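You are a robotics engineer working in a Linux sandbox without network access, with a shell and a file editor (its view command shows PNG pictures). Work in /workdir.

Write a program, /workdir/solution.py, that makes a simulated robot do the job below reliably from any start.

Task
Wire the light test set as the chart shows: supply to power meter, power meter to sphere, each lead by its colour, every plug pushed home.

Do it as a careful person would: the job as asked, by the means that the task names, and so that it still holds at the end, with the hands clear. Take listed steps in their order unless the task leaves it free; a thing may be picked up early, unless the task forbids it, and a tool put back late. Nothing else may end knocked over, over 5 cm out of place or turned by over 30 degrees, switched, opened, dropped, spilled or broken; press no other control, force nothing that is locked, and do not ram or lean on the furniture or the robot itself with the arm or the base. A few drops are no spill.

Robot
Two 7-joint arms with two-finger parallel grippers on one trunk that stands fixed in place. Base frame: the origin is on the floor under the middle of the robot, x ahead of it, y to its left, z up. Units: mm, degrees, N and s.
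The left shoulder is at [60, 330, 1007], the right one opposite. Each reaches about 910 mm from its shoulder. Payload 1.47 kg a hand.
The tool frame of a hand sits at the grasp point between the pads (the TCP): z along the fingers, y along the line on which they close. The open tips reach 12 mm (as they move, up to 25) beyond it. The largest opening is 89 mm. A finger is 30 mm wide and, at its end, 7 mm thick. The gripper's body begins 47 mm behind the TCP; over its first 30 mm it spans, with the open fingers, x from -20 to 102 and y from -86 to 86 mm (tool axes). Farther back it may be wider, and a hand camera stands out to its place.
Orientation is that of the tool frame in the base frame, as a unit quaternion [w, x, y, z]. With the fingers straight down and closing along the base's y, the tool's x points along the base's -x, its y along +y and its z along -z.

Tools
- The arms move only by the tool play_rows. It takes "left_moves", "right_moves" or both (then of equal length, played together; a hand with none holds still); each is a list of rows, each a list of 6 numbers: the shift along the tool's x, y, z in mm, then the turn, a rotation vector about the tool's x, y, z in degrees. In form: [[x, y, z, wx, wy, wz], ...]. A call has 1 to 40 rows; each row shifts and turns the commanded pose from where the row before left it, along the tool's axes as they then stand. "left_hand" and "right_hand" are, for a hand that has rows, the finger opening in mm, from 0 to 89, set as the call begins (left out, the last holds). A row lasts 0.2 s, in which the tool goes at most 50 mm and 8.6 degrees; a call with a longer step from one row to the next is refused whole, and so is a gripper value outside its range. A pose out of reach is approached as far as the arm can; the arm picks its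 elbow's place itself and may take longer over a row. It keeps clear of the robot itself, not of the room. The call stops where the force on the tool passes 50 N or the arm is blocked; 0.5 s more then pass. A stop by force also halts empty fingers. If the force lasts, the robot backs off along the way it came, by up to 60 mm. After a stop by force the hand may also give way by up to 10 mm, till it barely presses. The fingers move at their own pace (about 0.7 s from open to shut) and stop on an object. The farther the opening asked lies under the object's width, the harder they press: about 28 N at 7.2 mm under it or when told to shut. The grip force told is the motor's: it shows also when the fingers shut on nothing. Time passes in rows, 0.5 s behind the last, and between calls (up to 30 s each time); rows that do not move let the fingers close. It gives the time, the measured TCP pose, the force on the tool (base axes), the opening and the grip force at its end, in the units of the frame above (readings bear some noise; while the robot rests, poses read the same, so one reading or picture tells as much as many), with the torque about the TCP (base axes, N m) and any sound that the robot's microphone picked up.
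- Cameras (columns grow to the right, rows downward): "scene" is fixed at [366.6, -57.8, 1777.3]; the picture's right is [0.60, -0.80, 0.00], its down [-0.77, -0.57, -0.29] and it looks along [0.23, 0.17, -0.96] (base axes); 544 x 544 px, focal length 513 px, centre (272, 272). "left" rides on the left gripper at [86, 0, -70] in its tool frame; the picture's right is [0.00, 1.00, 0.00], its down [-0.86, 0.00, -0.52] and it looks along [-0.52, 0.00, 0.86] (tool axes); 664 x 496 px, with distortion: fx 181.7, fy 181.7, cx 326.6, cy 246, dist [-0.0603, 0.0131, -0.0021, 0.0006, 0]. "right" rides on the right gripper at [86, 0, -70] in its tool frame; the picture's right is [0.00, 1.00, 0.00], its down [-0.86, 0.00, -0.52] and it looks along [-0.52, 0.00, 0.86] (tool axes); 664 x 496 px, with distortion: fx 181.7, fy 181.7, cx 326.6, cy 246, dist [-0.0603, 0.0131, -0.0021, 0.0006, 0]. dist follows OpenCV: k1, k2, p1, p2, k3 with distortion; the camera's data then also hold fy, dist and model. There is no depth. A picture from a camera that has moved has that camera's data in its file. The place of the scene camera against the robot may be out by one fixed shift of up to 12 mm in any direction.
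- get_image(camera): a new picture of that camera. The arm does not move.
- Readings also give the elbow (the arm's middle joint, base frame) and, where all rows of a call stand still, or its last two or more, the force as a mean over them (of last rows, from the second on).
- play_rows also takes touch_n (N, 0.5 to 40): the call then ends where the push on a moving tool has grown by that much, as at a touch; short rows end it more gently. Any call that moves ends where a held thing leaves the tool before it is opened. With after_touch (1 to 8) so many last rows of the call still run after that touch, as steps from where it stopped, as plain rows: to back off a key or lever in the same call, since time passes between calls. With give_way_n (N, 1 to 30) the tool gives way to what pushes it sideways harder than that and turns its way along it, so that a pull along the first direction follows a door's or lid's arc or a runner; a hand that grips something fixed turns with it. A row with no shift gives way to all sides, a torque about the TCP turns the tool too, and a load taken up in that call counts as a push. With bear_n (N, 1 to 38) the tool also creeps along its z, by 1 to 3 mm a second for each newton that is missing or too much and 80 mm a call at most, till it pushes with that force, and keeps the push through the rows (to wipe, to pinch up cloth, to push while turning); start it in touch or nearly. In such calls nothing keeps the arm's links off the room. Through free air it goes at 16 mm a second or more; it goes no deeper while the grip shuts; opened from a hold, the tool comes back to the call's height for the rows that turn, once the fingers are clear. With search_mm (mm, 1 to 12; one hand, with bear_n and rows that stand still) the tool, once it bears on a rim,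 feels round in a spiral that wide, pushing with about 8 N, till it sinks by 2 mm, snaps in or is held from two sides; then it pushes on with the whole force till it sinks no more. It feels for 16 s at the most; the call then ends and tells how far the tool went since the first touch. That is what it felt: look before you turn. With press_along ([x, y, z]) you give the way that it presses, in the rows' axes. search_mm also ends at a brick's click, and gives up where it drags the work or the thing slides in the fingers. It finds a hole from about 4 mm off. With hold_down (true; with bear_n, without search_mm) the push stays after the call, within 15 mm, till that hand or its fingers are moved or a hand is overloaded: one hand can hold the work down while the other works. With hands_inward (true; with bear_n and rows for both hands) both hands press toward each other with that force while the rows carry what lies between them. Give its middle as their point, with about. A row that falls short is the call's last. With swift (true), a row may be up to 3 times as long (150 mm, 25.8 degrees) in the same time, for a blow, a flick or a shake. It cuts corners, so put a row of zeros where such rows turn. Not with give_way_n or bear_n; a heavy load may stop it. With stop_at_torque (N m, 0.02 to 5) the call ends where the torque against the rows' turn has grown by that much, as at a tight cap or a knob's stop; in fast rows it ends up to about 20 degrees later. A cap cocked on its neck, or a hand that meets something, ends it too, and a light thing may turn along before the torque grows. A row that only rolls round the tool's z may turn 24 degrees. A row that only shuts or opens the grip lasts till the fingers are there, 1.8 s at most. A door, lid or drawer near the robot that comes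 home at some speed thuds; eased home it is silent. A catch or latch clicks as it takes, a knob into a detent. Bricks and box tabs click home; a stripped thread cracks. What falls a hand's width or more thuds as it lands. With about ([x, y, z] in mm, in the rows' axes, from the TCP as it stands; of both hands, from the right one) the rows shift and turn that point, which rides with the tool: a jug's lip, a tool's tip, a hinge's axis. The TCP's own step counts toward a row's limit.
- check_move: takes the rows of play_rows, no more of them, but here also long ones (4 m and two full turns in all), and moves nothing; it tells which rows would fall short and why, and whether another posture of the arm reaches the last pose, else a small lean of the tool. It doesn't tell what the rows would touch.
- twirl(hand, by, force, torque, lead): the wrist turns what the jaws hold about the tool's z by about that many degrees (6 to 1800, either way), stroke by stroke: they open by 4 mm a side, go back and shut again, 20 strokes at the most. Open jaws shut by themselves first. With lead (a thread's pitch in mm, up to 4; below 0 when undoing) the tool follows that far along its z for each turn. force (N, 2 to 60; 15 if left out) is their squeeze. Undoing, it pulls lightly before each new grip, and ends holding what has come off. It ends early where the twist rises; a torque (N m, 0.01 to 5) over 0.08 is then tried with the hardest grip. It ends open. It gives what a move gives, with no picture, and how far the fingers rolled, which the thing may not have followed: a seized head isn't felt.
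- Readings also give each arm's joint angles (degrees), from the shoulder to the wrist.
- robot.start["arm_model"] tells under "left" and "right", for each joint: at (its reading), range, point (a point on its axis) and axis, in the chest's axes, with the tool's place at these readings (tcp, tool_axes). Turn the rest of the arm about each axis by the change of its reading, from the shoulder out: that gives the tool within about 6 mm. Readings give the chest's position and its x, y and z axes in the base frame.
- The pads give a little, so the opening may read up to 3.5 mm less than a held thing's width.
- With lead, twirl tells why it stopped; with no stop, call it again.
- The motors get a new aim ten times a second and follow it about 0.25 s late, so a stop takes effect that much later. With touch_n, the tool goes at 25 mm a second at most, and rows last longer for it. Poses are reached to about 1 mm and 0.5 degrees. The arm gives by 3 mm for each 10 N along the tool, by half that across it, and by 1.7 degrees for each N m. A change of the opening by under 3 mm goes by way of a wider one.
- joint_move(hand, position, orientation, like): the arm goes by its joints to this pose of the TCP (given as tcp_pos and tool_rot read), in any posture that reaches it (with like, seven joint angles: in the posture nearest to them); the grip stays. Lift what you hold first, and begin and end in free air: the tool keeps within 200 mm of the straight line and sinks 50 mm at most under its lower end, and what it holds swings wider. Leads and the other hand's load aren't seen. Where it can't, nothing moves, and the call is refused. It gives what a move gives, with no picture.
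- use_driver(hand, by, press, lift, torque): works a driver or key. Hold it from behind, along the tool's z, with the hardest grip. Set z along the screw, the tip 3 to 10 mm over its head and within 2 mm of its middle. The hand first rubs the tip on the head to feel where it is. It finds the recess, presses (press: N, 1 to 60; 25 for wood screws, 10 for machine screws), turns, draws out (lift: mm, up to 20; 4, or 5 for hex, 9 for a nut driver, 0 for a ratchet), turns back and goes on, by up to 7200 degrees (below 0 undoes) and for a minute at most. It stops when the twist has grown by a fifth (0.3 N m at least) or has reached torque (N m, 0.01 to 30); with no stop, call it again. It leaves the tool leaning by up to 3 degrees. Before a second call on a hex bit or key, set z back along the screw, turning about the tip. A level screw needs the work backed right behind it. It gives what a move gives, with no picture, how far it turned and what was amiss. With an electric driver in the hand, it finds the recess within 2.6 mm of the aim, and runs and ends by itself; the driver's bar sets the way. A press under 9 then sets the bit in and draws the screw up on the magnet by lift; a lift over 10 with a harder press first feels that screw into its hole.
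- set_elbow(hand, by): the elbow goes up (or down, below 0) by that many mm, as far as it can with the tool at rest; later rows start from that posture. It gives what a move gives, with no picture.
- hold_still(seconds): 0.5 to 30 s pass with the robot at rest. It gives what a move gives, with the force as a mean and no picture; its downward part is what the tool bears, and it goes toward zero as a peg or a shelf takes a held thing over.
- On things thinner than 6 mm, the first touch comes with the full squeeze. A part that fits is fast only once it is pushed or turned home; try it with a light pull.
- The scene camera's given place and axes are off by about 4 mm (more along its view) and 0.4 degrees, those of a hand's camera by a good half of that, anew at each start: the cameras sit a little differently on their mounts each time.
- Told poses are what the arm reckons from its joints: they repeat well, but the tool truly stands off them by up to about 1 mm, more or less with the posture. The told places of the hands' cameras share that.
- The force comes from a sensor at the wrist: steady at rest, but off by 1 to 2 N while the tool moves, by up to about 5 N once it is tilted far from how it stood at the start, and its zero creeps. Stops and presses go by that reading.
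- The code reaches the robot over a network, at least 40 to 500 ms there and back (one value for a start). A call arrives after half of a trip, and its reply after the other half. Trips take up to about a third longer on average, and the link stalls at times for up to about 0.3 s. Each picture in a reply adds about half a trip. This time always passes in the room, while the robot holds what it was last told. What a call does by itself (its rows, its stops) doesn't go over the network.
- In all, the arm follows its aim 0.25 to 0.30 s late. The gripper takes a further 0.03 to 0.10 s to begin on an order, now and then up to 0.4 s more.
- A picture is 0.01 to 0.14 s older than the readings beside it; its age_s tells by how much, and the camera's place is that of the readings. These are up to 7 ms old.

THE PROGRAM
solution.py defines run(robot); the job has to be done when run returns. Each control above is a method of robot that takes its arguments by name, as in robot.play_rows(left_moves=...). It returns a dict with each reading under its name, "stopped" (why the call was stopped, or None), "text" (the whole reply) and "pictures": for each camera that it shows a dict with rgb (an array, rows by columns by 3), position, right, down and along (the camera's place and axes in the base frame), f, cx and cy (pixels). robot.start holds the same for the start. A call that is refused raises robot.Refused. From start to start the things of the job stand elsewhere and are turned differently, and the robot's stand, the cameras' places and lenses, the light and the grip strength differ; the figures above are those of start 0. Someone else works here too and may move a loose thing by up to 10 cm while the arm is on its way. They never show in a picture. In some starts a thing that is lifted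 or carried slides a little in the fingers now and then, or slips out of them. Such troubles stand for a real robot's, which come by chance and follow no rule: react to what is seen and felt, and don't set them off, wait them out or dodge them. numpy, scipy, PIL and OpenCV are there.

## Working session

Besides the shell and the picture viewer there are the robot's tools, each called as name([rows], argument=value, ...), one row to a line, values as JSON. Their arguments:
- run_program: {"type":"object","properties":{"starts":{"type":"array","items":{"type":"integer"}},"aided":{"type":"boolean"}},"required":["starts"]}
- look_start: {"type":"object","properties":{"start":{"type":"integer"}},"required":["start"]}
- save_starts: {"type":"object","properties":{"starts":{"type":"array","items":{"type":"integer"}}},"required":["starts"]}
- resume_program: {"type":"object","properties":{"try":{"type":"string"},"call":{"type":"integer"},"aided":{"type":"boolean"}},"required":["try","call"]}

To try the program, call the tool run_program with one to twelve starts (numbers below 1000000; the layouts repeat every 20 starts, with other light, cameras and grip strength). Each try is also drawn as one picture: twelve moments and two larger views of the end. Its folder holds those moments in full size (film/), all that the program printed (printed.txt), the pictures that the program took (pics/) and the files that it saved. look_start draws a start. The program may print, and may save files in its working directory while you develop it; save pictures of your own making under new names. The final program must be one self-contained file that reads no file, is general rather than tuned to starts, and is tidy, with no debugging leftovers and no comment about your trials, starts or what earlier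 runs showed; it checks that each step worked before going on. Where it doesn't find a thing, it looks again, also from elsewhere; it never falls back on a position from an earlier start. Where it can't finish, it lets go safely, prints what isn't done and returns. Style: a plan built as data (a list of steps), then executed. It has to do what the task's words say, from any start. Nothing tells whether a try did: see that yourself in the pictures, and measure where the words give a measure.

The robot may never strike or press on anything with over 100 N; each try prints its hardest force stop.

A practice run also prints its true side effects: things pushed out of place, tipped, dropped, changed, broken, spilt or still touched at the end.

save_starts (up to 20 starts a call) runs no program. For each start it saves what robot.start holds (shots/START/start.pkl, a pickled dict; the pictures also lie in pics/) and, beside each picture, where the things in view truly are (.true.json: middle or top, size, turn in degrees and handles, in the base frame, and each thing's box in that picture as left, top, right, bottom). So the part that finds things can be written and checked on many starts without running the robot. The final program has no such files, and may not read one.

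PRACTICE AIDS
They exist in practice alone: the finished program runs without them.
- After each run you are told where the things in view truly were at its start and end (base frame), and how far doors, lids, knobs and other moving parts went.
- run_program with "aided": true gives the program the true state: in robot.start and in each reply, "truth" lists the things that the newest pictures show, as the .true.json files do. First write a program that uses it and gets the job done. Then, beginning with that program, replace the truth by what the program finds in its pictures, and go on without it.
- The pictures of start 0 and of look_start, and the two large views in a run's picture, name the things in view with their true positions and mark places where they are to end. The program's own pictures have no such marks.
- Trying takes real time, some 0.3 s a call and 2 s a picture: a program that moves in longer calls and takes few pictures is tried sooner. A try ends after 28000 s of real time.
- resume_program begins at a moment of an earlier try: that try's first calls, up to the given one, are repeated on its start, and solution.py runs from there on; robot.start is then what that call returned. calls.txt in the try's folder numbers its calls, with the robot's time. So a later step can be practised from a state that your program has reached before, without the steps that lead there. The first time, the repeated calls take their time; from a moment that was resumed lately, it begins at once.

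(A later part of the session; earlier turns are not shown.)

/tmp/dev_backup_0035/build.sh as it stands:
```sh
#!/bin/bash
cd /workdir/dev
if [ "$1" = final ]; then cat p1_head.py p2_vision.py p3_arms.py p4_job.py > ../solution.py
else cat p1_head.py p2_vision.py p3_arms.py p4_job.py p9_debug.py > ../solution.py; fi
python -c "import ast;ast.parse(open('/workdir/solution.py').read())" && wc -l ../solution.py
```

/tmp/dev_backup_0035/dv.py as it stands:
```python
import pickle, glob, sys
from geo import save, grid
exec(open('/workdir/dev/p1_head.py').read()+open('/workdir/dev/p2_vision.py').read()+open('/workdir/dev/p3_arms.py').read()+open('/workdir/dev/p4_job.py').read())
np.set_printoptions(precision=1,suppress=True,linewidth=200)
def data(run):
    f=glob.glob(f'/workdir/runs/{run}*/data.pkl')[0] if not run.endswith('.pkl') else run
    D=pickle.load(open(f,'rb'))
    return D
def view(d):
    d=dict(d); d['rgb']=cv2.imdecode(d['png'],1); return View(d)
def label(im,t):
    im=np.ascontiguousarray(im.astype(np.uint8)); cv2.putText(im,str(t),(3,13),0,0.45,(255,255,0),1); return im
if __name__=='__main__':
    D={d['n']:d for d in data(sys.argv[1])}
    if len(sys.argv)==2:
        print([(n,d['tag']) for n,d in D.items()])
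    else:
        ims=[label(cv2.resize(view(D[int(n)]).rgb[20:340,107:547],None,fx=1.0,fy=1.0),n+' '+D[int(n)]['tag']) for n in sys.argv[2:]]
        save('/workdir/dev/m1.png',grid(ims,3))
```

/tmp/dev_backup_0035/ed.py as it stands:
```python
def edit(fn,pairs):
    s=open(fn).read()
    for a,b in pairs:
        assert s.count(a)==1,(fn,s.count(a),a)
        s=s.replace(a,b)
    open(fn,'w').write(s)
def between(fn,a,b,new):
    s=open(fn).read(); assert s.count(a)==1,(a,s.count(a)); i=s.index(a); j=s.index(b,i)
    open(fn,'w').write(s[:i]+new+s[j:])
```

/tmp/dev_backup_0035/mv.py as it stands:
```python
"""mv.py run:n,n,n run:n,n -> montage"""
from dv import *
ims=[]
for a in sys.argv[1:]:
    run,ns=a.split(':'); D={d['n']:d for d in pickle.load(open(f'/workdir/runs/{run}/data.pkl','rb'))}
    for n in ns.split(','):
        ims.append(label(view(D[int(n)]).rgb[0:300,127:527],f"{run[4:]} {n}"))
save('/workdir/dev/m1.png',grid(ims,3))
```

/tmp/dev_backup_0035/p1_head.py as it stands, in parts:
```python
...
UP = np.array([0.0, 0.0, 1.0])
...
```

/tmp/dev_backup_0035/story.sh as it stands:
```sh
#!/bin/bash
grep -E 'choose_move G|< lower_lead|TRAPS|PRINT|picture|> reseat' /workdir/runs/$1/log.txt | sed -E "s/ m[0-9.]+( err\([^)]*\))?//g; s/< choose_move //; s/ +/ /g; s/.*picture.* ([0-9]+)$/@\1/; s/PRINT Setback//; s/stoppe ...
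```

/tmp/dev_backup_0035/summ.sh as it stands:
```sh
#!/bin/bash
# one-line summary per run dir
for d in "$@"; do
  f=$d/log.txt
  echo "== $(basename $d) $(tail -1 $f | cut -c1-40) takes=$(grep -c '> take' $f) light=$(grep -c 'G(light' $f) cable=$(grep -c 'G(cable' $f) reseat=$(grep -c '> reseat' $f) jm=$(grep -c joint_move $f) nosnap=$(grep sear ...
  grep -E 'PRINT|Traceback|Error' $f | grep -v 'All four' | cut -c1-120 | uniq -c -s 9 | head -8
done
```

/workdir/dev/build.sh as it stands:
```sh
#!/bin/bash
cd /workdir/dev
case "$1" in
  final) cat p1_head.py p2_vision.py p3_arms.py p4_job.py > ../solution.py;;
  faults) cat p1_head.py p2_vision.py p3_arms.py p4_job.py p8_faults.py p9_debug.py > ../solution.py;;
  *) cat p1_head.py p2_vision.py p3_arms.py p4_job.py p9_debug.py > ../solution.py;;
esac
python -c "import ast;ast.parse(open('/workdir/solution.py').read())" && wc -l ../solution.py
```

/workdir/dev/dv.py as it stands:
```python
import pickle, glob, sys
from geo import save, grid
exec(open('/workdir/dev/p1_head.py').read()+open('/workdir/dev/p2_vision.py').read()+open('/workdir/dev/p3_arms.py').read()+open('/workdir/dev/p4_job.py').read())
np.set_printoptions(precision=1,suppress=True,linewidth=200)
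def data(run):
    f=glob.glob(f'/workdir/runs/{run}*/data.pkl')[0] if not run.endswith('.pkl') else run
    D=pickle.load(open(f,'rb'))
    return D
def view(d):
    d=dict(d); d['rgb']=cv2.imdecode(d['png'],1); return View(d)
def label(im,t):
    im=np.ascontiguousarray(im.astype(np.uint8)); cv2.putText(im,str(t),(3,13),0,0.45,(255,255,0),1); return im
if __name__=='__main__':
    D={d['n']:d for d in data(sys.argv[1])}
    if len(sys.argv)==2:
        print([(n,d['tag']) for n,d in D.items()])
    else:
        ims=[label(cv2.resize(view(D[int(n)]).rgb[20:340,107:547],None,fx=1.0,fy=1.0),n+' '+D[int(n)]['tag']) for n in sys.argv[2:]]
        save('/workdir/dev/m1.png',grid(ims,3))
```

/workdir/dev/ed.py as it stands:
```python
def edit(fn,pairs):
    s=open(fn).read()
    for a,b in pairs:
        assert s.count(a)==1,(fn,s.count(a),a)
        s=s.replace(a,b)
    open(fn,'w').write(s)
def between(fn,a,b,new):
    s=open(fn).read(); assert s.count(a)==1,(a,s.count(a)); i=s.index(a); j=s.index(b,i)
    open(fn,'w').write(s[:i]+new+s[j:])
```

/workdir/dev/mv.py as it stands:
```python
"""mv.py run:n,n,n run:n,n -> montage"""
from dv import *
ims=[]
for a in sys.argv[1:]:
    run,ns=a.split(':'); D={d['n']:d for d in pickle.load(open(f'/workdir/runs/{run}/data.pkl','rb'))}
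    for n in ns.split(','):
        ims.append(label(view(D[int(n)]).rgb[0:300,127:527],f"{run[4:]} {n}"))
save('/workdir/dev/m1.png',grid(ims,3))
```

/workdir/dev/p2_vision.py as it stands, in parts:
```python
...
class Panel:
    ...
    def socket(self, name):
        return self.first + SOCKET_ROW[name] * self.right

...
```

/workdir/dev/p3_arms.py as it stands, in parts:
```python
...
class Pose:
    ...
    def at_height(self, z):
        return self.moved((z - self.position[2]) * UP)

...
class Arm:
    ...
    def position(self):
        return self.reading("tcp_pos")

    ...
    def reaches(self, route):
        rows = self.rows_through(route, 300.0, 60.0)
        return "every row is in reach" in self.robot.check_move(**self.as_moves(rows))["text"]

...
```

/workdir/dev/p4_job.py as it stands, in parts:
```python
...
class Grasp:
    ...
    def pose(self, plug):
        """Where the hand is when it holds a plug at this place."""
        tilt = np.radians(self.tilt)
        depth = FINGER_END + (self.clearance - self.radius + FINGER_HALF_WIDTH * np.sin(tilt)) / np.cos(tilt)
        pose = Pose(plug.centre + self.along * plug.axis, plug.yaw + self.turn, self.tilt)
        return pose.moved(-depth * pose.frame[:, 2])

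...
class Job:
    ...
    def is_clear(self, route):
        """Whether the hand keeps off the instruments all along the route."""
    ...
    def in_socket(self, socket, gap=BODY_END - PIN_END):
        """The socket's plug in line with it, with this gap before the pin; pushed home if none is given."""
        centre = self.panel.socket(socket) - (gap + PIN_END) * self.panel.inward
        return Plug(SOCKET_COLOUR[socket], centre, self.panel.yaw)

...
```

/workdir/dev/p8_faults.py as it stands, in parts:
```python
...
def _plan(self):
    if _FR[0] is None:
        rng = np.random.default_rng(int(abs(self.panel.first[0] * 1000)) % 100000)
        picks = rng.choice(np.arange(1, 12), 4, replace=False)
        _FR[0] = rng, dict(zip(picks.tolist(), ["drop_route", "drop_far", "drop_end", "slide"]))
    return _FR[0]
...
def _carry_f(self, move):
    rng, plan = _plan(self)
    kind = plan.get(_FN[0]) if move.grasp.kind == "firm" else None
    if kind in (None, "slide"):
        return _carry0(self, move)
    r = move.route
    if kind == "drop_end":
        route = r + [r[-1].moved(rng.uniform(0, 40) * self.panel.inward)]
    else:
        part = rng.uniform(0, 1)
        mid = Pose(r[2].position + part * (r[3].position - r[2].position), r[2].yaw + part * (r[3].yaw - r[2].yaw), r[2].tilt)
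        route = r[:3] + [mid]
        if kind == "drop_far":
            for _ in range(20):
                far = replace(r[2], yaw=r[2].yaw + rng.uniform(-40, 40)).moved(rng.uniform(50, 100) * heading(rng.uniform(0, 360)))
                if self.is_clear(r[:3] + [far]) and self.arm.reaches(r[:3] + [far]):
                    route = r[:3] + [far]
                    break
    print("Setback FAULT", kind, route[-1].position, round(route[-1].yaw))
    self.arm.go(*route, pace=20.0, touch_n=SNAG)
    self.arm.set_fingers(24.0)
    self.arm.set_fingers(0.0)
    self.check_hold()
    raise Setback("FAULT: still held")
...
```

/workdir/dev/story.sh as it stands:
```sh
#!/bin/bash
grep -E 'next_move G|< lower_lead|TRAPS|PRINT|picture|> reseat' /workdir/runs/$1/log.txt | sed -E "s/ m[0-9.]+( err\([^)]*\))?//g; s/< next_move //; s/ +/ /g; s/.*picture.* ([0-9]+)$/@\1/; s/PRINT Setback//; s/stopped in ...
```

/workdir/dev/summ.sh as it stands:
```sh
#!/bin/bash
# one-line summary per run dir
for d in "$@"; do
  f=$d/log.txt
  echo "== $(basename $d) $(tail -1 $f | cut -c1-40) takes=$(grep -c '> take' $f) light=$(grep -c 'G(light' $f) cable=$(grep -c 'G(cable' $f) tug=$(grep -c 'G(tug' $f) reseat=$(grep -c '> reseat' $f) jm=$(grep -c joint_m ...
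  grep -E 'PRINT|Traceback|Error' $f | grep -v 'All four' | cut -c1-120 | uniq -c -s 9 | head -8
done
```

```bash
cd /workdir/dev; ./story.sh 033_start128; python dv.py 033_start128 | cut -c1-600
```

```text
@4 @8
[ 631.2] PRINT get the hands ready True @13 @16 @19 @22 @25 @28 @31 @34 @39 @43
[ 665.6] G(tug o26 t2 a0 c0.5 r-180) cost -94 back 0 <yellow [412.5 -29.1 742.1] 122> to [ 432.9 -109. 752.1] 122 @59 @62 @65 @68
[ 719.6] G(cable o17 t2 a0 c0.5 r0) cost 148 back 0 <yellow [512.4 -71.8 742.1] 62> to [ 484.7 -124.6 745.1] 62 @82 @85 @88 @91
[ 770.8] G(cable o17 t2 a0 c0.5 r180) cost 160 back 0 <yellow [ 418.4 -119.8 742.1] -78> to [407.5 -67. 745.1] -78
[ 780.7] : the fingers did not come down on the bench. @105 @108 @111 @114
[ 824.6] G(light o26 t4 a6 c4.8 r0) cost 80 back 0 <yellow [499.3 -46.5 747.1] 79> to [ 484.2 -214.6 759.1] 0 @130 @135
[ 895.5] G(firm o26 t10 a-5 c1.2 r0) cost 0 back 0 <yellow [ 487.5 -215.1 747.1] -15> to [ 534.5 -210.4 780.1] 0 @143
[ 933.0] PRINT wire the power meter to the sphere True @154 @159
[ 941.6] PRINT look all leads over True
[ 941.6] PRINT see to any plug that has come loose True
[ 944.9] PRINT clear the hands True 
[(4, 'get_ready'), (8, 'get_ready'), (13, 'look_down'), (16, 'look_down'), (19, 'look_down'), (22, 'look_down'), (25, 'look_down'), (28, 'look_down'), (31, 'look_down'), (34, 'look_down'), (39, 'look_down'), (43, 'look_down'), (59, 'look_down'), (62, 'look_down'), (65, 'look_down'), (68, 'look_down'), (82, 'look_down'), (85, 'look_down'), (88, 'look_down'), (91, 'look_down'), (105, 'look_down'), (108, 'look_down'), (111, 'look_down'), (114, 'look_down'), (130, 'look_down'), (135, 'look_down'), (143, 'line_up'), (154, 'look_down'), (159, 'look_down')]
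```

```bash
cd /workdir/dev; python mv.py 033_start128:13,59,62,82,105,130
```

```text
(no output)
```

View /workdir/dev/m1.png

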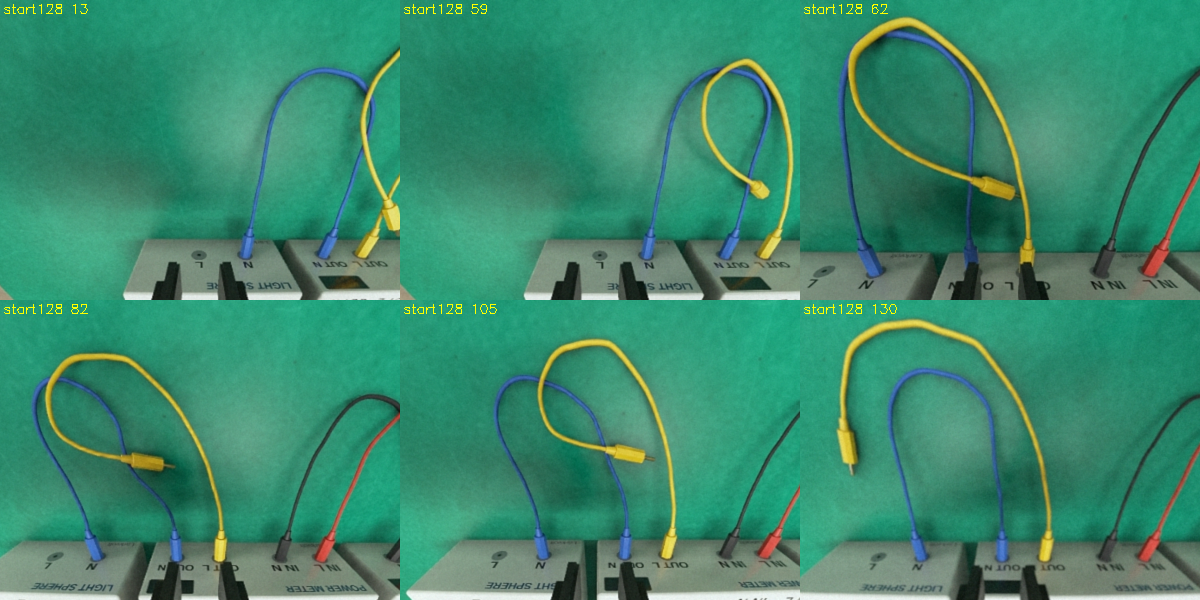

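```bash
cd /workdir/dev; python - <<'E'
from ed import *
edit('p8_faults.py',[('''rng.choice(np.arange(1, 12), 4, replace=False)''','''rng.choice(np.arange(2, 11), 3, replace=False)'''),
('''["drop_route", "drop_far", "drop_end", "slide"]''','''["perch", "perch", "perch"]'''),
('''    if kind == "drop_end":
''','''    if kind == "perch":
        route = r
        near = sorted(self.wired, key=lambda s: abs(self.panel.socket(s)[1] - (r[0].position[1] + r[-1].position[1]) / 2))[:2]
        for _ in range(30 * bool(near)):
            spot = self.in_socket(near[rng.integers(len(near))], rng.uniform(10, 60))
            spot = replace(spot, yaw=rng.uniform(-55, 55), centre=spot.centre + 20 * UP + rng.uniform(-5, 5) * self.panel.right)
            end = move.grasp.pose(spot)
            trial = r[:3] + [end.at_height(r[2].position[2]), end]
            if self.is_clear(trial) and self.arm.reaches(trial):
                route = trial
                break
    elif kind == "drop_end":
''')])
E
./build.sh faults
```

```text
1548 ../solution.py
```

run_program(starts=[140,141,143,144,146,148,149,151,152,155,157,159])

```text
start 140: the program ran to its end; ended at 1004 s after 407 calls; force stops 0; side effects: none; picture: runs/034_start140/film.png
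truly, at the start (base frame, mm): red lead middle [397.0, 124.0, 739.0]; red plug middle [491.0, 204.0, 747.0], turned -73.0 degrees; red plug middle [519.0, 109.0, 747.0], turned -73.0 degrees; black lead middle [509.0, 59.0, 745.0]; black plug middle [600.0, 137.0, 747.0], turned -71.0 degrees; black plug middle [632.0, 42.0, 747.0], turned -71.0 degrees; yellow lead middle [502.0, -46.0, 742.0]; yellow plug middle [620.0, -8.0, 747.0], turned -96.0 degrees; yellow plug middle [610.0, -107.0, 747.0], turned -96.0 degrees; blue lead middle [445.0, -261.0, 742.0]; blue plug middle [554.0, -201.0, 747.0], turned -85.0 degrees; blue plug middle [563.0, -301.0, 747.0], turned -85.0 degrees
truly, at the end (base frame, mm): red lead middle [594.0, 172.0, 759.0]; red plug middle [702.0, 260.0, 780.0], turned -90.0 degrees; red plug middle [702.0, 95.0, 780.0], turned -90.0 degrees; black lead middle [595.0, 125.0, 761.0]; black plug middle [702.0, 200.0, 780.0], turned -90.0 degrees; black plug middle [702.0, 40.0, 780.0], turned -90.0 degrees; yellow lead middle [604.0, -159.0, 758.0]; yellow plug middle [702.0, -40.0, 780.0], turned -90.0 degrees; yellow plug middle [702.0, -260.0, 780.0], turned -90.0 degrees; blue lead middle [591.0, -145.0, 765.0]; blue plug middle [702.0, -200.0, 780.0], turned 89.0 degrees; blue plug middle [702.0, -95.0, 780.0], turned 90.0 degrees
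All four leads are wired as the chart shows.

start 141: the program ran to its end; ended at 1103 s after 532 calls; force stops 0; side effects: none; picture: runs/034_start141/film.png
truly, at the start (base frame, mm): red lead middle [449.0, 257.0, 742.0]; red plug middle [571.0, 277.0, 747.0], turned -105.0 degrees; red plug middle [546.0, 180.0, 747.0], turned -105.0 degrees; black lead middle [429.0, -39.0, 743.0]; black plug middle [556.0, -39.0, 747.0], turned -112.0 degrees; black plug middle [513.0, -127.0, 747.0], turned -114.0 degrees; yellow lead middle [482.0, -97.0, 742.0]; yellow plug middle [605.0, -112.0, 747.0], turned -121.0 degrees; yellow plug middle [554.0, -198.0, 747.0], turned -121.0 degrees; blue lead middle [449.0, -289.0, 742.0]; blue plug middle [565.0, -243.0, 747.0], turned -92.0 degrees; blue plug middle [561.0, -343.0, 747.0], turned -92.0 degrees
truly, at the end (base frame, mm): red lead middle [545.0, 128.0, 759.0]; red plug middle [652.0, 210.0, 780.0], turned -90.0 degrees; red plug middle [652.0, 45.0, 780.0], turned -90.0 degrees; black lead middle [543.0, 72.0, 763.0]; black plug middle [651.0, 150.0, 780.0], turned -90.0 degrees; black plug middle [652.0, -10.0, 780.0], turned -90.0 degrees; yellow lead middle [552.0, -201.0, 758.0]; yellow plug middle [652.0, -90.0, 780.0], turned -90.0 degrees; yellow plug middle [652.0, -310.0, 780.0], turned -90.0 degrees; blue lead middle [552.0, -173.0, 769.0]; blue plug middle [651.0, -250.0, 780.0], turned 90.0 degrees; blue plug middle [652.0, -145.0, 780.0], turned -90.0 degrees
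All four leads are wired as the chart shows.

start 143: the program ran to its end; ended at 788 s after 355 calls; force stops 0; side effects: none; picture: runs/034_start143/film.png
truly, at the start (base frame, mm): red lead middle [470.0, 212.0, 742.0]; red plug middle [592.0, 240.0, 747.0], turned -101.0 degrees; red plug middle [573.0, 142.0, 747.0], turned -101.0 degrees; black lead middle [425.0, 37.0, 742.0]; black plug middle [532.0, 100.0, 747.0], turned -83.0 degrees; black plug middle [544.0, 1.0, 747.0], turned -83.0 degrees; yellow lead middle [462.0, -188.0, 742.0]; yellow plug middle [566.0, -119.0, 747.0], turned -80.0 degrees; yellow plug middle [583.0, -218.0, 747.0], turned -80.0 degrees; blue lead middle [448.0, -341.0, 742.0]; blue plug middle [560.0, -286.0, 747.0], turned -88.0 degrees; blue plug middle [564.0, -386.0, 747.0], turned -88.0 degrees
truly, at the end (base frame, mm): red lead middle [544.0, 127.0, 761.0]; red plug middle [652.0, 210.0, 780.0], turned -90.0 degrees; red plug middle [652.0, 45.0, 780.0], turned -90.0 degrees; black lead middle [544.0, 72.0, 758.0]; black plug middle [652.0, 150.0, 780.0], turned -90.0 degrees; black plug middle [652.0, -10.0, 780.0], turned -90.0 degrees; yellow lead middle [552.0, -200.0, 760.0]; yellow plug middle [652.0, -90.0, 780.0], turned -90.0 degrees; yellow plug middle [652.0, -310.0, 780.0], turned -90.0 degrees; blue lead middle [542.0, -200.0, 757.0]; blue plug middle [652.0, -145.0, 780.0], turned -90.0 degrees; blue plug middle [652.0, -250.0, 780.0], turned -90.0 degrees
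All four leads are wired as the chart shows.

start 144: the program ran to its end; ended at 785 s after 372 calls; force stops 0; side effects: none; picture: runs/034_start144/film.png
truly, at the start (base frame, mm): red lead middle [541.0, 271.0, 742.0]; red plug middle [648.0, 335.0, 747.0], turned -83.0 degrees; red plug middle [660.0, 236.0, 747.0], turned -83.0 degrees; black lead middle [507.0, 25.0, 742.0]; black plug middle [599.0, 109.0, 747.0], turned -71.0 degrees; black plug middle [631.0, 15.0, 747.0], turned -71.0 degrees; yellow lead middle [532.0, -130.0, 742.0]; yellow plug middle [626.0, -48.0, 747.0], turned -72.0 degrees; yellow plug middle [656.0, -144.0, 747.0], turned -72.0 degrees; blue lead middle [458.0, -292.0, 742.0]; blue plug middle [551.0, -210.0, 747.0], turned -73.0 degrees; blue plug middle [581.0, -305.0, 747.0], turned -73.0 degrees
truly, at the end (base frame, mm): red lead middle [594.0, 177.0, 760.0]; red plug middle [702.0, 260.0, 780.0], turned -90.0 degrees; red plug middle [702.0, 95.0, 780.0], turned -90.0 degrees; black lead middle [593.0, 118.0, 759.0]; black plug middle [702.0, 200.0, 780.0], turned -90.0 degrees; black plug middle [702.0, 40.0, 780.0], turned -90.0 degrees; yellow lead middle [623.0, -142.0, 763.0]; yellow plug middle [702.0, -40.0, 780.0], turned -90.0 degrees; yellow plug middle [702.0, -260.0, 780.0], turned -90.0 degrees; blue lead middle [592.0, -163.0, 770.0]; blue plug middle [702.0, -95.0, 780.0], turned 90.0 degrees; blue plug middle [702.0, -200.0, 780.0], turned -90.0 degrees
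All four leads are wired as the chart shows.

start 146: the program ran to its end; ended at 910 s after 438 calls; force stops 0; side effects: none; picture: runs/034_start146/film.png
truly, at the start (base frame, mm): red lead middle [478.0, 78.0, 744.0]; red plug middle [554.0, 175.0, 747.0], turned -60.0 degrees; red plug middle [603.0, 90.0, 747.0], turned -67.0 degrees; black lead middle [518.0, 8.0, 742.0]; black plug middle [642.0, 19.0, 747.0], turned -108.0 degrees; black plug middle [608.0, -77.0, 747.0], turned -110.0 degrees; yellow lead middle [517.0, -173.0, 742.0]; yellow plug middle [630.0, -120.0, 747.0], turned -89.0 degrees; yellow plug middle [631.0, -220.0, 747.0], turned -89.0 degrees; blue lead middle [534.0, -395.0, 742.0]; blue plug middle [624.0, -309.0, 747.0], turned -70.0 degrees; blue plug middle [658.0, -403.0, 747.0], turned -70.0 degrees
truly, at the end (base frame, mm): red lead middle [594.0, 80.0, 758.0]; red plug middle [702.0, 160.0, 780.0], turned -90.0 degrees; red plug middle [702.0, -5.0, 780.0], turned -90.0 degrees; black lead middle [593.0, 21.0, 761.0]; black plug middle [702.0, 100.0, 780.0], turned -90.0 degrees; black plug middle [702.0, -60.0, 780.0], turned -90.0 degrees; yellow lead middle [602.0, -253.0, 760.0]; yellow plug middle [702.0, -140.0, 780.0], turned -90.0 degrees; yellow plug middle [702.0, -360.0, 780.0], turned -90.0 degrees; blue lead middle [591.0, -247.0, 757.0]; blue plug middle [701.0, -195.0, 780.0], turned -90.0 degrees; blue plug middle [702.0, -300.0, 780.0], turned -90.0 degrees
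All four leads are wired as the chart shows.

start 148: the program ran to its end; ended at 1536 s after 776 calls; force stops 0; side effects: none; picture: runs/034_start148/film.png
truly, at the start (base frame, mm): red lead middle [436.0, 287.0, 742.0]; red plug middle [550.0, 329.0, 747.0], turned -91.0 degrees; red plug middle [548.0, 231.0, 747.0], turned -98.0 degrees; black lead middle [417.0, 174.0, 742.0]; black plug middle [542.0, 182.0, 747.0], turned -103.0 degrees; black plug middle [507.0, 89.0, 747.0], turned -111.0 degrees; yellow lead middle [413.0, -61.0, 743.0]; yellow plug middle [509.0, 20.0, 747.0], turned -75.0 degrees; yellow plug middle [536.0, -77.0, 747.0], turned -73.0 degrees; blue lead middle [383.0, -149.0, 743.0]; blue plug middle [518.0, -162.0, 747.0], turned -108.0 degrees; blue plug middle [454.0, -231.0, 747.0], turned -112.0 degrees
truly, at the end (base frame, mm): red lead middle [494.0, 227.0, 759.0]; red plug middle [602.0, 310.0, 780.0], turned -90.0 degrees; red plug middle [602.0, 145.0, 780.0], turned -90.0 degrees; black lead middle [494.0, 162.0, 759.0]; black plug middle [602.0, 250.0, 780.0], turned -90.0 degrees; black plug middle [602.0, 90.0, 780.0], turned -90.0 degrees; yellow lead middle [499.0, -135.0, 753.0]; yellow plug middle [601.0, 10.0, 780.0], turned -90.0 degrees; yellow plug middle [468.0, -240.0, 749.0], turned -69.0 degrees; blue lead middle [504.0, -136.0, 763.0]; blue plug middle [602.0, -45.0, 780.0], turned -90.0 degrees; blue plug middle [602.0, -150.0, 780.0], turned -89.0 degrees
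Not done: wire the power meter to the sphere; look all leads over; see to any plug that has come loose; clear

start 149: the program ran to its end; ended at 796 s after 375 calls; force stops 0; side effects: none; picture: runs/034_start149/film.png
truly, at the start (base frame, mm): red lead middle [310.0, 292.0, 742.0]; red plug middle [415.0, 360.0, 747.0], turned -81.0 degrees; red plug middle [431.0, 261.0, 747.0], turned -81.0 degrees; black lead middle [393.0, 84.0, 742.0]; black plug middle [498.0, 150.0, 747.0], turned -82.0 degrees; black plug middle [513.0, 51.0, 747.0], turned -82.0 degrees; yellow lead middle [382.0, -71.0, 742.0]; yellow plug middle [479.0, 7.0, 747.0], turned -75.0 degrees; yellow plug middle [505.0, -90.0, 747.0], turned -75.0 degrees; blue lead middle [283.0, -91.0, 743.0]; blue plug middle [404.0, -59.0, 747.0], turned -96.0 degrees; blue plug middle [388.0, -154.0, 747.0], turned -98.0 degrees
truly, at the end (base frame, mm): red lead middle [444.0, 225.0, 759.0]; red plug middle [552.0, 310.0, 780.0], turned -90.0 degrees; red plug middle [552.0, 145.0, 780.0], turned -90.0 degrees; black lead middle [443.0, 170.0, 760.0]; black plug middle [552.0, 250.0, 780.0], turned -90.0 degrees; black plug middle [552.0, 90.0, 780.0], turned -90.0 degrees; yellow lead middle [452.0, -95.0, 761.0]; yellow plug middle [552.0, 10.0, 780.0], turned -90.0 degrees; yellow plug middle [552.0, -210.0, 780.0], turned -90.0 degrees; blue lead middle [455.0, -128.0, 767.0]; blue plug middle [552.0, -150.0, 780.0], turned 90.0 degrees; blue plug middle [552.0, -45.0, 780.0], turned 90.0 degrees
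All four leads are wired as the chart shows.

start 151: the program ran to its end; ended at 1217 s after 494 calls; force stops 0; side effects: none; picture: runs/034_start151/film.png
truly, at the start (base frame, mm): red lead middle [494.0, 279.0, 742.0]; red plug middle [612.0, 318.0, 747.0], turned -96.0 degrees; red plug middle [602.0, 219.0, 747.0], turned -96.0 degrees; black lead middle [534.0, 38.0, 742.0]; black plug middle [606.0, 139.0, 747.0], turned -59.0 degrees; black plug middle [657.0, 53.0, 747.0], turned -59.0 degrees; yellow lead middle [496.0, -89.0, 742.0]; yellow plug middle [615.0, -53.0, 747.0], turned -97.0 degrees; yellow plug middle [603.0, -152.0, 747.0], turned -97.0 degrees; blue lead middle [530.0, -248.0, 742.0]; blue plug middle [652.0, -224.0, 747.0], turned -103.0 degrees; blue plug middle [630.0, -321.0, 747.0], turned -103.0 degrees
truly, at the end (base frame, mm): red lead middle [594.0, 178.0, 759.0]; red plug middle [702.0, 260.0, 780.0], turned -90.0 degrees; red plug middle [702.0, 95.0, 780.0], turned -90.0 degrees; black lead middle [600.0, 92.0, 761.0]; black plug middle [702.0, 199.0, 780.0], turned -89.0 degrees; black plug middle [701.0, 40.0, 780.0], turned -90.0 degrees; yellow lead middle [616.0, -144.0, 772.0]; yellow plug middle [702.0, -260.0, 780.0], turned -90.0 degrees; yellow plug middle [702.0, -40.0, 780.0], turned -90.0 degrees; blue lead middle [598.0, -155.0, 771.0]; blue plug middle [702.0, -95.0, 780.0], turned -90.0 degrees; blue plug middle [702.0, -200.0, 780.0], turned 90.0 degrees
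All four leads are wired as the chart shows.

start 152: the program ran to its end; ended at 1053 s after 535 calls; force stops 0; side effects: none; picture: runs/034_start152/film.png
truly, at the start (base frame, mm): red lead middle [318.0, 297.0, 742.0]; red plug middle [419.0, 369.0, 747.0], turned -79.0 degrees; red plug middle [439.0, 271.0, 747.0], turned -79.0 degrees; black lead middle [374.0, 84.0, 742.0]; black plug middle [467.0, 166.0, 747.0], turned -72.0 degrees; black plug middle [497.0, 72.0, 747.0], turned -75.0 degrees; yellow lead middle [361.0, 8.0, 744.0]; yellow plug middle [484.0, 9.0, 747.0], turned -115.0 degrees; yellow plug middle [445.0, -84.0, 747.0], turned -115.0 degrees; blue lead middle [299.0, -171.0, 742.0]; blue plug middle [422.0, -152.0, 747.0], turned -105.0 degrees; blue plug middle [396.0, -249.0, 747.0], turned -105.0 degrees
truly, at the end (base frame, mm): red lead middle [446.0, 240.0, 760.0]; red plug middle [552.0, 310.0, 780.0], turned -90.0 degrees; red plug middle [552.0, 145.0, 780.0], turned -90.0 degrees; black lead middle [443.0, 170.0, 759.0]; black plug middle [552.0, 250.0, 780.0], turned -90.0 degrees; black plug middle [552.0, 90.0, 780.0], turned -90.0 degrees; yellow lead middle [452.0, -99.0, 759.0]; yellow plug middle [552.0, 10.0, 780.0], turned -90.0 degrees; yellow plug middle [552.0, -210.0, 780.0], turned -90.0 degrees; blue lead middle [441.0, -104.0, 760.0]; blue plug middle [552.0, -45.0, 780.0], turned -90.0 degrees; blue plug middle [552.0, -150.0, 780.0], turned -90.0 degrees
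All four leads are wired as the chart shows.

start 155: the program ran to its end; ended at 912 s after 421 calls; force stops 0; side effects: none; picture: runs/034_start155/film.png
truly, at the start (base frame, mm): red lead middle [394.0, 224.0, 742.0]; red plug middle [501.0, 289.0, 747.0], turned -83.0 degrees; red plug middle [513.0, 189.0, 747.0], turned -83.0 degrees; black lead middle [416.0, 85.0, 742.0]; black plug middle [538.0, 63.0, 747.0], turned -124.0 degrees; black plug middle [483.0, -20.0, 747.0], turned -124.0 degrees; yellow lead middle [444.0, -119.0, 742.0]; yellow plug middle [567.0, -96.0, 747.0], turned -104.0 degrees; yellow plug middle [543.0, -194.0, 747.0], turned -104.0 degrees; blue lead middle [405.0, -347.0, 742.0]; blue plug middle [496.0, -262.0, 747.0], turned -71.0 degrees; blue plug middle [529.0, -357.0, 747.0], turned -71.0 degrees
truly, at the end (base frame, mm): red lead middle [494.0, 126.0, 759.0]; red plug middle [602.0, 210.0, 780.0], turned -90.0 degrees; red plug middle [602.0, 45.0, 780.0], turned -90.0 degrees; black lead middle [494.0, 63.0, 759.0]; black plug middle [602.0, 150.0, 780.0], turned -90.0 degrees; black plug middle [602.0, -10.0, 780.0], turned -90.0 degrees; yellow lead middle [501.0, -199.0, 759.0]; yellow plug middle [602.0, -90.0, 780.0], turned -90.0 degrees; yellow plug middle [602.0, -310.0, 780.0], turned -90.0 degrees; blue lead middle [493.0, -209.0, 759.0]; blue plug middle [602.0, -145.0, 780.0], turned -90.0 degrees; blue plug middle [602.0, -250.0, 780.0], turned -90.0 degrees
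All four leads are wired as the chart shows.

start 157: the program ran to its end; ended at 968 s after 445 calls; force stops 0; side effects: none; picture: runs/034_start157/film.png
truly, at the start (base frame, mm): red lead middle [369.0, 192.0, 742.0]; red plug middle [487.0, 227.0, 747.0], turned -98.0 degrees; red plug middle [476.0, 127.0, 747.0], turned -98.0 degrees; black lead middle [471.0, 109.0, 742.0]; black plug middle [595.0, 97.0, 747.0], turned -119.0 degrees; black plug middle [546.0, 10.0, 747.0], turned -119.0 degrees; yellow lead middle [434.0, -143.0, 743.0]; yellow plug middle [554.0, -111.0, 747.0], turned -99.0 degrees; yellow plug middle [538.0, -210.0, 747.0], turned -98.0 degrees; blue lead middle [421.0, -240.0, 743.0]; blue plug middle [543.0, -255.0, 747.0], turned -124.0 degrees; blue plug middle [493.0, -344.0, 747.0], turned -121.0 degrees
truly, at the end (base frame, mm): red lead middle [544.0, 128.0, 760.0]; red plug middle [652.0, 210.0, 780.0], turned -90.0 degrees; red plug middle [652.0, 45.0, 780.0], turned -90.0 degrees; black lead middle [544.0, 67.0, 759.0]; black plug middle [652.0, 150.0, 780.0], turned -89.0 degrees; black plug middle [652.0, -10.0, 780.0], turned -90.0 degrees; yellow lead middle [550.0, -204.0, 771.0]; yellow plug middle [652.0, -90.0, 780.0], turned -90.0 degrees; yellow plug middle [652.0, -310.0, 780.0], turned -90.0 degrees; blue lead middle [545.0, -212.0, 761.0]; blue plug middle [652.0, -145.0, 780.0], turned -90.0 degrees; blue plug middle [652.0, -250.0, 780.0], turned -90.0 degrees
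All four leads are wired as the chart shows.

start 159: the program ran to its end; ended at 931 s after 435 calls; force stops 0; side effects: none; picture: runs/034_start159/film.png
truly, at the start (base frame, mm): red lead middle [321.0, 150.0, 742.0]; red plug middle [402.0, 244.0, 747.0], turned -64.0 degrees; red plug middle [445.0, 154.0, 747.0], turned -66.0 degrees; black lead middle [419.0, 145.0, 743.0]; black plug middle [543.0, 166.0, 747.0], turned -103.0 degrees; black plug middle [517.0, 69.0, 747.0], turned -106.0 degrees; yellow lead middle [383.0, -43.0, 742.0]; yellow plug middle [496.0, 7.0, 747.0], turned -90.0 degrees; yellow plug middle [496.0, -93.0, 747.0], turned -90.0 degrees; blue lead middle [392.0, -271.0, 742.0]; blue plug middle [483.0, -187.0, 747.0], turned -71.0 degrees; blue plug middle [515.0, -281.0, 747.0], turned -71.0 degrees
truly, at the end (base frame, mm): red lead middle [494.0, 231.0, 760.0]; red plug middle [602.0, 310.0, 780.0], turned -90.0 degrees; red plug middle [602.0, 145.0, 780.0], turned -90.0 degrees; black lead middle [495.0, 168.0, 756.0]; black plug middle [602.0, 250.0, 780.0], turned -90.0 degrees; black plug middle [602.0, 90.0, 780.0], turned -90.0 degrees; yellow lead middle [501.0, -93.0, 761.0]; yellow plug middle [602.0, 10.0, 780.0], turned -90.0 degrees; yellow plug middle [602.0, -210.0, 780.0], turned -91.0 degrees; blue lead middle [490.0, -97.0, 758.0]; blue plug middle [602.0, -45.0, 780.0], turned -90.0 degrees; blue plug middle [601.0, -150.0, 780.0], turned -90.0 degrees
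All four leads are wired as the chart shows.
```

```bash
cd /workdir/dev; ./summ.sh ../runs/034_* | grep "==" | cut -c1-150; ./story.sh 034_start148 | tail -n +8 | cut -c1-170; for s in 140 141 144 149 151; do python dv.py 034_start$s | grep -o "([0-9]*, '[a-z_]*')" | tail -2 | tr '\n' ' '; done
```

```text
== 034_start140 [1003.9] real seconds 1513 takes=16 light=2 cable=2 tug=1 reseat=0 jm=2 nosnap=0 falseshows=0
== 034_start141 [1103.3] real seconds 1656 takes=20 light=0 cable=4 tug=3 reseat=0 jm=2 nosnap=0 falseshows=0
== 034_start143 [ 787.9] real seconds 1248 takes=14 light=0 cable=3 tug=0 reseat=0 jm=2 nosnap=1 falseshows=0
== 034_start144 [ 785.0] real seconds 1299 takes=14 light=3 cable=0 tug=0 reseat=0 jm=3 nosnap=1 falseshows=0
== 034_start146 [ 910.2] real seconds 1336 takes=17 light=0 cable=5 tug=1 reseat=0 jm=2 nosnap=0 falseshows=0
== 034_start148 [1535.7] real seconds 2115 takes=24 light=4 cable=9 tug=0 reseat=0 jm=8 nosnap=1 falseshows=3
== 034_start149 [ 796.0] real seconds 1275 takes=14 light=0 cable=2 tug=1 reseat=0 jm=3 nosnap=0 falseshows=0
== 034_start151 [1216.5] real seconds 1720 takes=15 light=1 cable=0 tug=2 reseat=0 jm=2 nosnap=0 falseshows=0
== 034_start152 [1053.0] real seconds 1515 takes=20 light=3 cable=6 tug=0 reseat=0 jm=2 nosnap=0 falseshows=0
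== 034_start155 [ 911.4] real seconds 1349 takes=15 light=3 cable=1 tug=0 reseat=0 jm=2 nosnap=0 falseshows=0
== 034_start157 [ 968.2] real seconds 1462 takes=18 light=1 cable=3 tug=3 reseat=0 jm=2 nosnap=1 falseshows=0
== 034_start159 [ 931.1] real seconds 1391 takes=18 light=2 cable=4 tug=1 reseat=0 jm=3 nosnap=0 falseshows=0
[ 234.2]  FAULT perch [544.3 149.3 821.7] -48
[ 253.2] : the lead has slipped out of the fingers. @147 @150
[ 288.7] < lower_lead blue @153
[ 290.8] G(firm o26 t10 a-5 c1.2 r0) cost 0 back 0 <yellow [505.5 18.9 747.3] 16> to [531.5 10.1 780.3] 0 @161 @171 @174
[ 330.8] G(firm o26 t10 a-5 c1.2 r0) cost 0 back 0 <yellow [533.9 -79.7 747.3] 18> to [ 531.6 -209.9 780.3] 0
[ 341.6]  FAULT perch [539.3 22.1 821.6] -53
[ 352.4] : the lead has slipped out of the fingers. @193 @196
[ 385.5] G(firm o26 t10 a-5 c1.2 r0) cost 0 back 0 <yellow [560. 43.2 747.2] 8> to [ 531.6 -209.9 780.2] 0 @204
[ 434.1] : the plug did not snap into sphere L. @221 @224 @227 @230 @233
[ 475.4] G(firm o26 t10 a-5 c1.2 r0) cost 0 back 0 <yellow [ 538.8 -217.2 747.2] 4> to [ 531.6 -209.9 780.2] 0
[ 486.4]  FAULT perch [559.3 15.8 821.6] -41
[ 502.4] : the lead has slipped out of the fingers. @250 @253 @258 @261 @264
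[ 543.5] G(cable o17 t2 a0 c0.5 r0) cost 152 back 0 <blue [437.7 98.5 742.2] 23> to [388.1 77.9 745.2] 23 @280 @283 @288 @291 @294
[ 599.7] G(cable o17 t2 a0 c0.5 r0) cost 156 back 0 <blue [377.7 73.1 742.2] 37> to [316.7 27.8 745.2] 37 @311 @314 @320
[ 658.7] G(firm o26 t10 a-12 c1.2 r0) cost 6 back 44 <blue [435.3 99.2 747.2] 14> to [531.5 -44.9 780.2] 0 @328 @341 @344 @347
[ 719.0] G(firm o26 t10 a-5 c1.2 r0) cost 0 back 0 <blue [ 464.5 -141.2 747.2] -81> to [ 531.6 -149.9 780.2] 0 @355 @365 @368 @371 @374
[ 771.9] G(cable o17 t2 a0 c0.5 r0) cost 1432 back 0 <yellow [528.4 -18.2 742.2] 75> to [ 480. -192.7 745.2] 75
[ 781.2] : the fingers did not come down on the bench. @386 @390 @395 @398 @403 @406 @409 @412
[ 835.7] G(cable o17 t2 a0 c0.5 r0) cost 300 back 0 <yellow [506.1 -94. 742.2] 86> to [ 498.7 -189.3 745.2] 86
[ 852.4] : the left arm was stopped:  @430 @433 @436 @439
[ 897.3] G(cable o17 t2 a0 c0.5 r0) cost 1266 back 0 <yellow [524.7 -26.2 742.2] 78> to [ 486.4 -201.4 745.2] 78
[ 907.4] : the fingers did not come down on the bench. @449 @452 @455 @458
[ 943.2] G(cable o17 t2 a0 c0.5 r0) cost 1146 back 0 <yellow [527.9 -29.9 742.2] 83> to [ 507.1 -205.6 745.2] 83
[ 953.5] : the fingers did not come down on the bench. @468 @471 @477 @480 @483 @486
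[ 999.8] G(cable o17 t2 a0 c0.5 r-180) cost 288 back 0 <yellow [509.1 -76.5 742.2] 70> to [ 486.2 -138.4 745.2] 70
[1017.0] : the right arm was stopped:  @504 @507 @510 @513
[1053.2] G(cable o17 t2 a0 c0.5 r0) cost 1335 back 0 <yellow [ 531.2 -157.3 742.2] 3> to [ 446.6 -162.4 745.2] 3
[1062.4] : the fingers did not come down on the bench. @524 @527 @530 @533
[1090.3] G(cable o17 t2 a0 c0.5 r-180) cost 880 back 0 <yellow [517.7 -22.2 742.2] 71> to [ 487.7 -109.9 745.2] 71 @551 @555 @558 @561
[1157.3] G(light o20 t4 a6 c4.8 r0) cost 172 back 0 <yellow [484.8 -52.1 747.2] 114> to [ 481.2 -209. 759.2] 0 @580 @586 @591
[1250.3] : there is no way to get at the plug for sphere L. @596 @600 @603
[1263.4] : there is no way to get at the plug for sphere L. @608 @611 @614
[1275.3] : there is no way to get at the plug for sphere L. @619 @622 @625
[1287.0] : there is no way to get at the plug for sphere L. @630 @634 @637
[1300.0] : there is no way to get at the plug for sphere L. @642 @645 @648
[1311.9] : there is no way to get at the plug for sphere L. @653 @656 @659
[1323.7] : there is no way to get at the plug for sphere L. @664 @668 @671
[1336.7] : there is no way to get at the plug for sphere L. @676 @679 @682
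[1348.4] : there is no way to get at the plug for sphere L. @688 @691 @694
[1361.4] : there is no way to get at the plug for sphere L. @699 @703 @706 @709 @712
[1378.2] G(light o20 t14 a-14 c4.8 r0) cost 1108 back 46 <yellow [ 479.7 -209.9 747.2] 14> to [ 488.7 -233.9 759.2] 0 @725 @728 @731 @734
[1427.7] G(light o20 t14 a-14 c4.8 r180) cost 1012 back 46 <yellow [ 482.7 -221. 747.2] 19> to [ 432.2 -237.5 759.2] 0 @752 @755 @758 @761 @764
[1499.5] G(light o20 t14 a-14 c4.8 r0) cost 164 back 0 <yellow [ 438.6 -221.8 747.2] -1> to [ 466.1 -251.8 759.2] -0
[1535.7] PRINT Not done: wire the power meter to the sphere; look all leads over; see to any plug that has come loose; clear the hands. 
(400, 'look_down') (405, 'look_down') (525, 'look_down') (530, 'look_down') (365, 'look_down') (370, 'look_down') (368, 'look_down') (373, 'look_down') (487, 'look_down') (492, 'look_down') 
```

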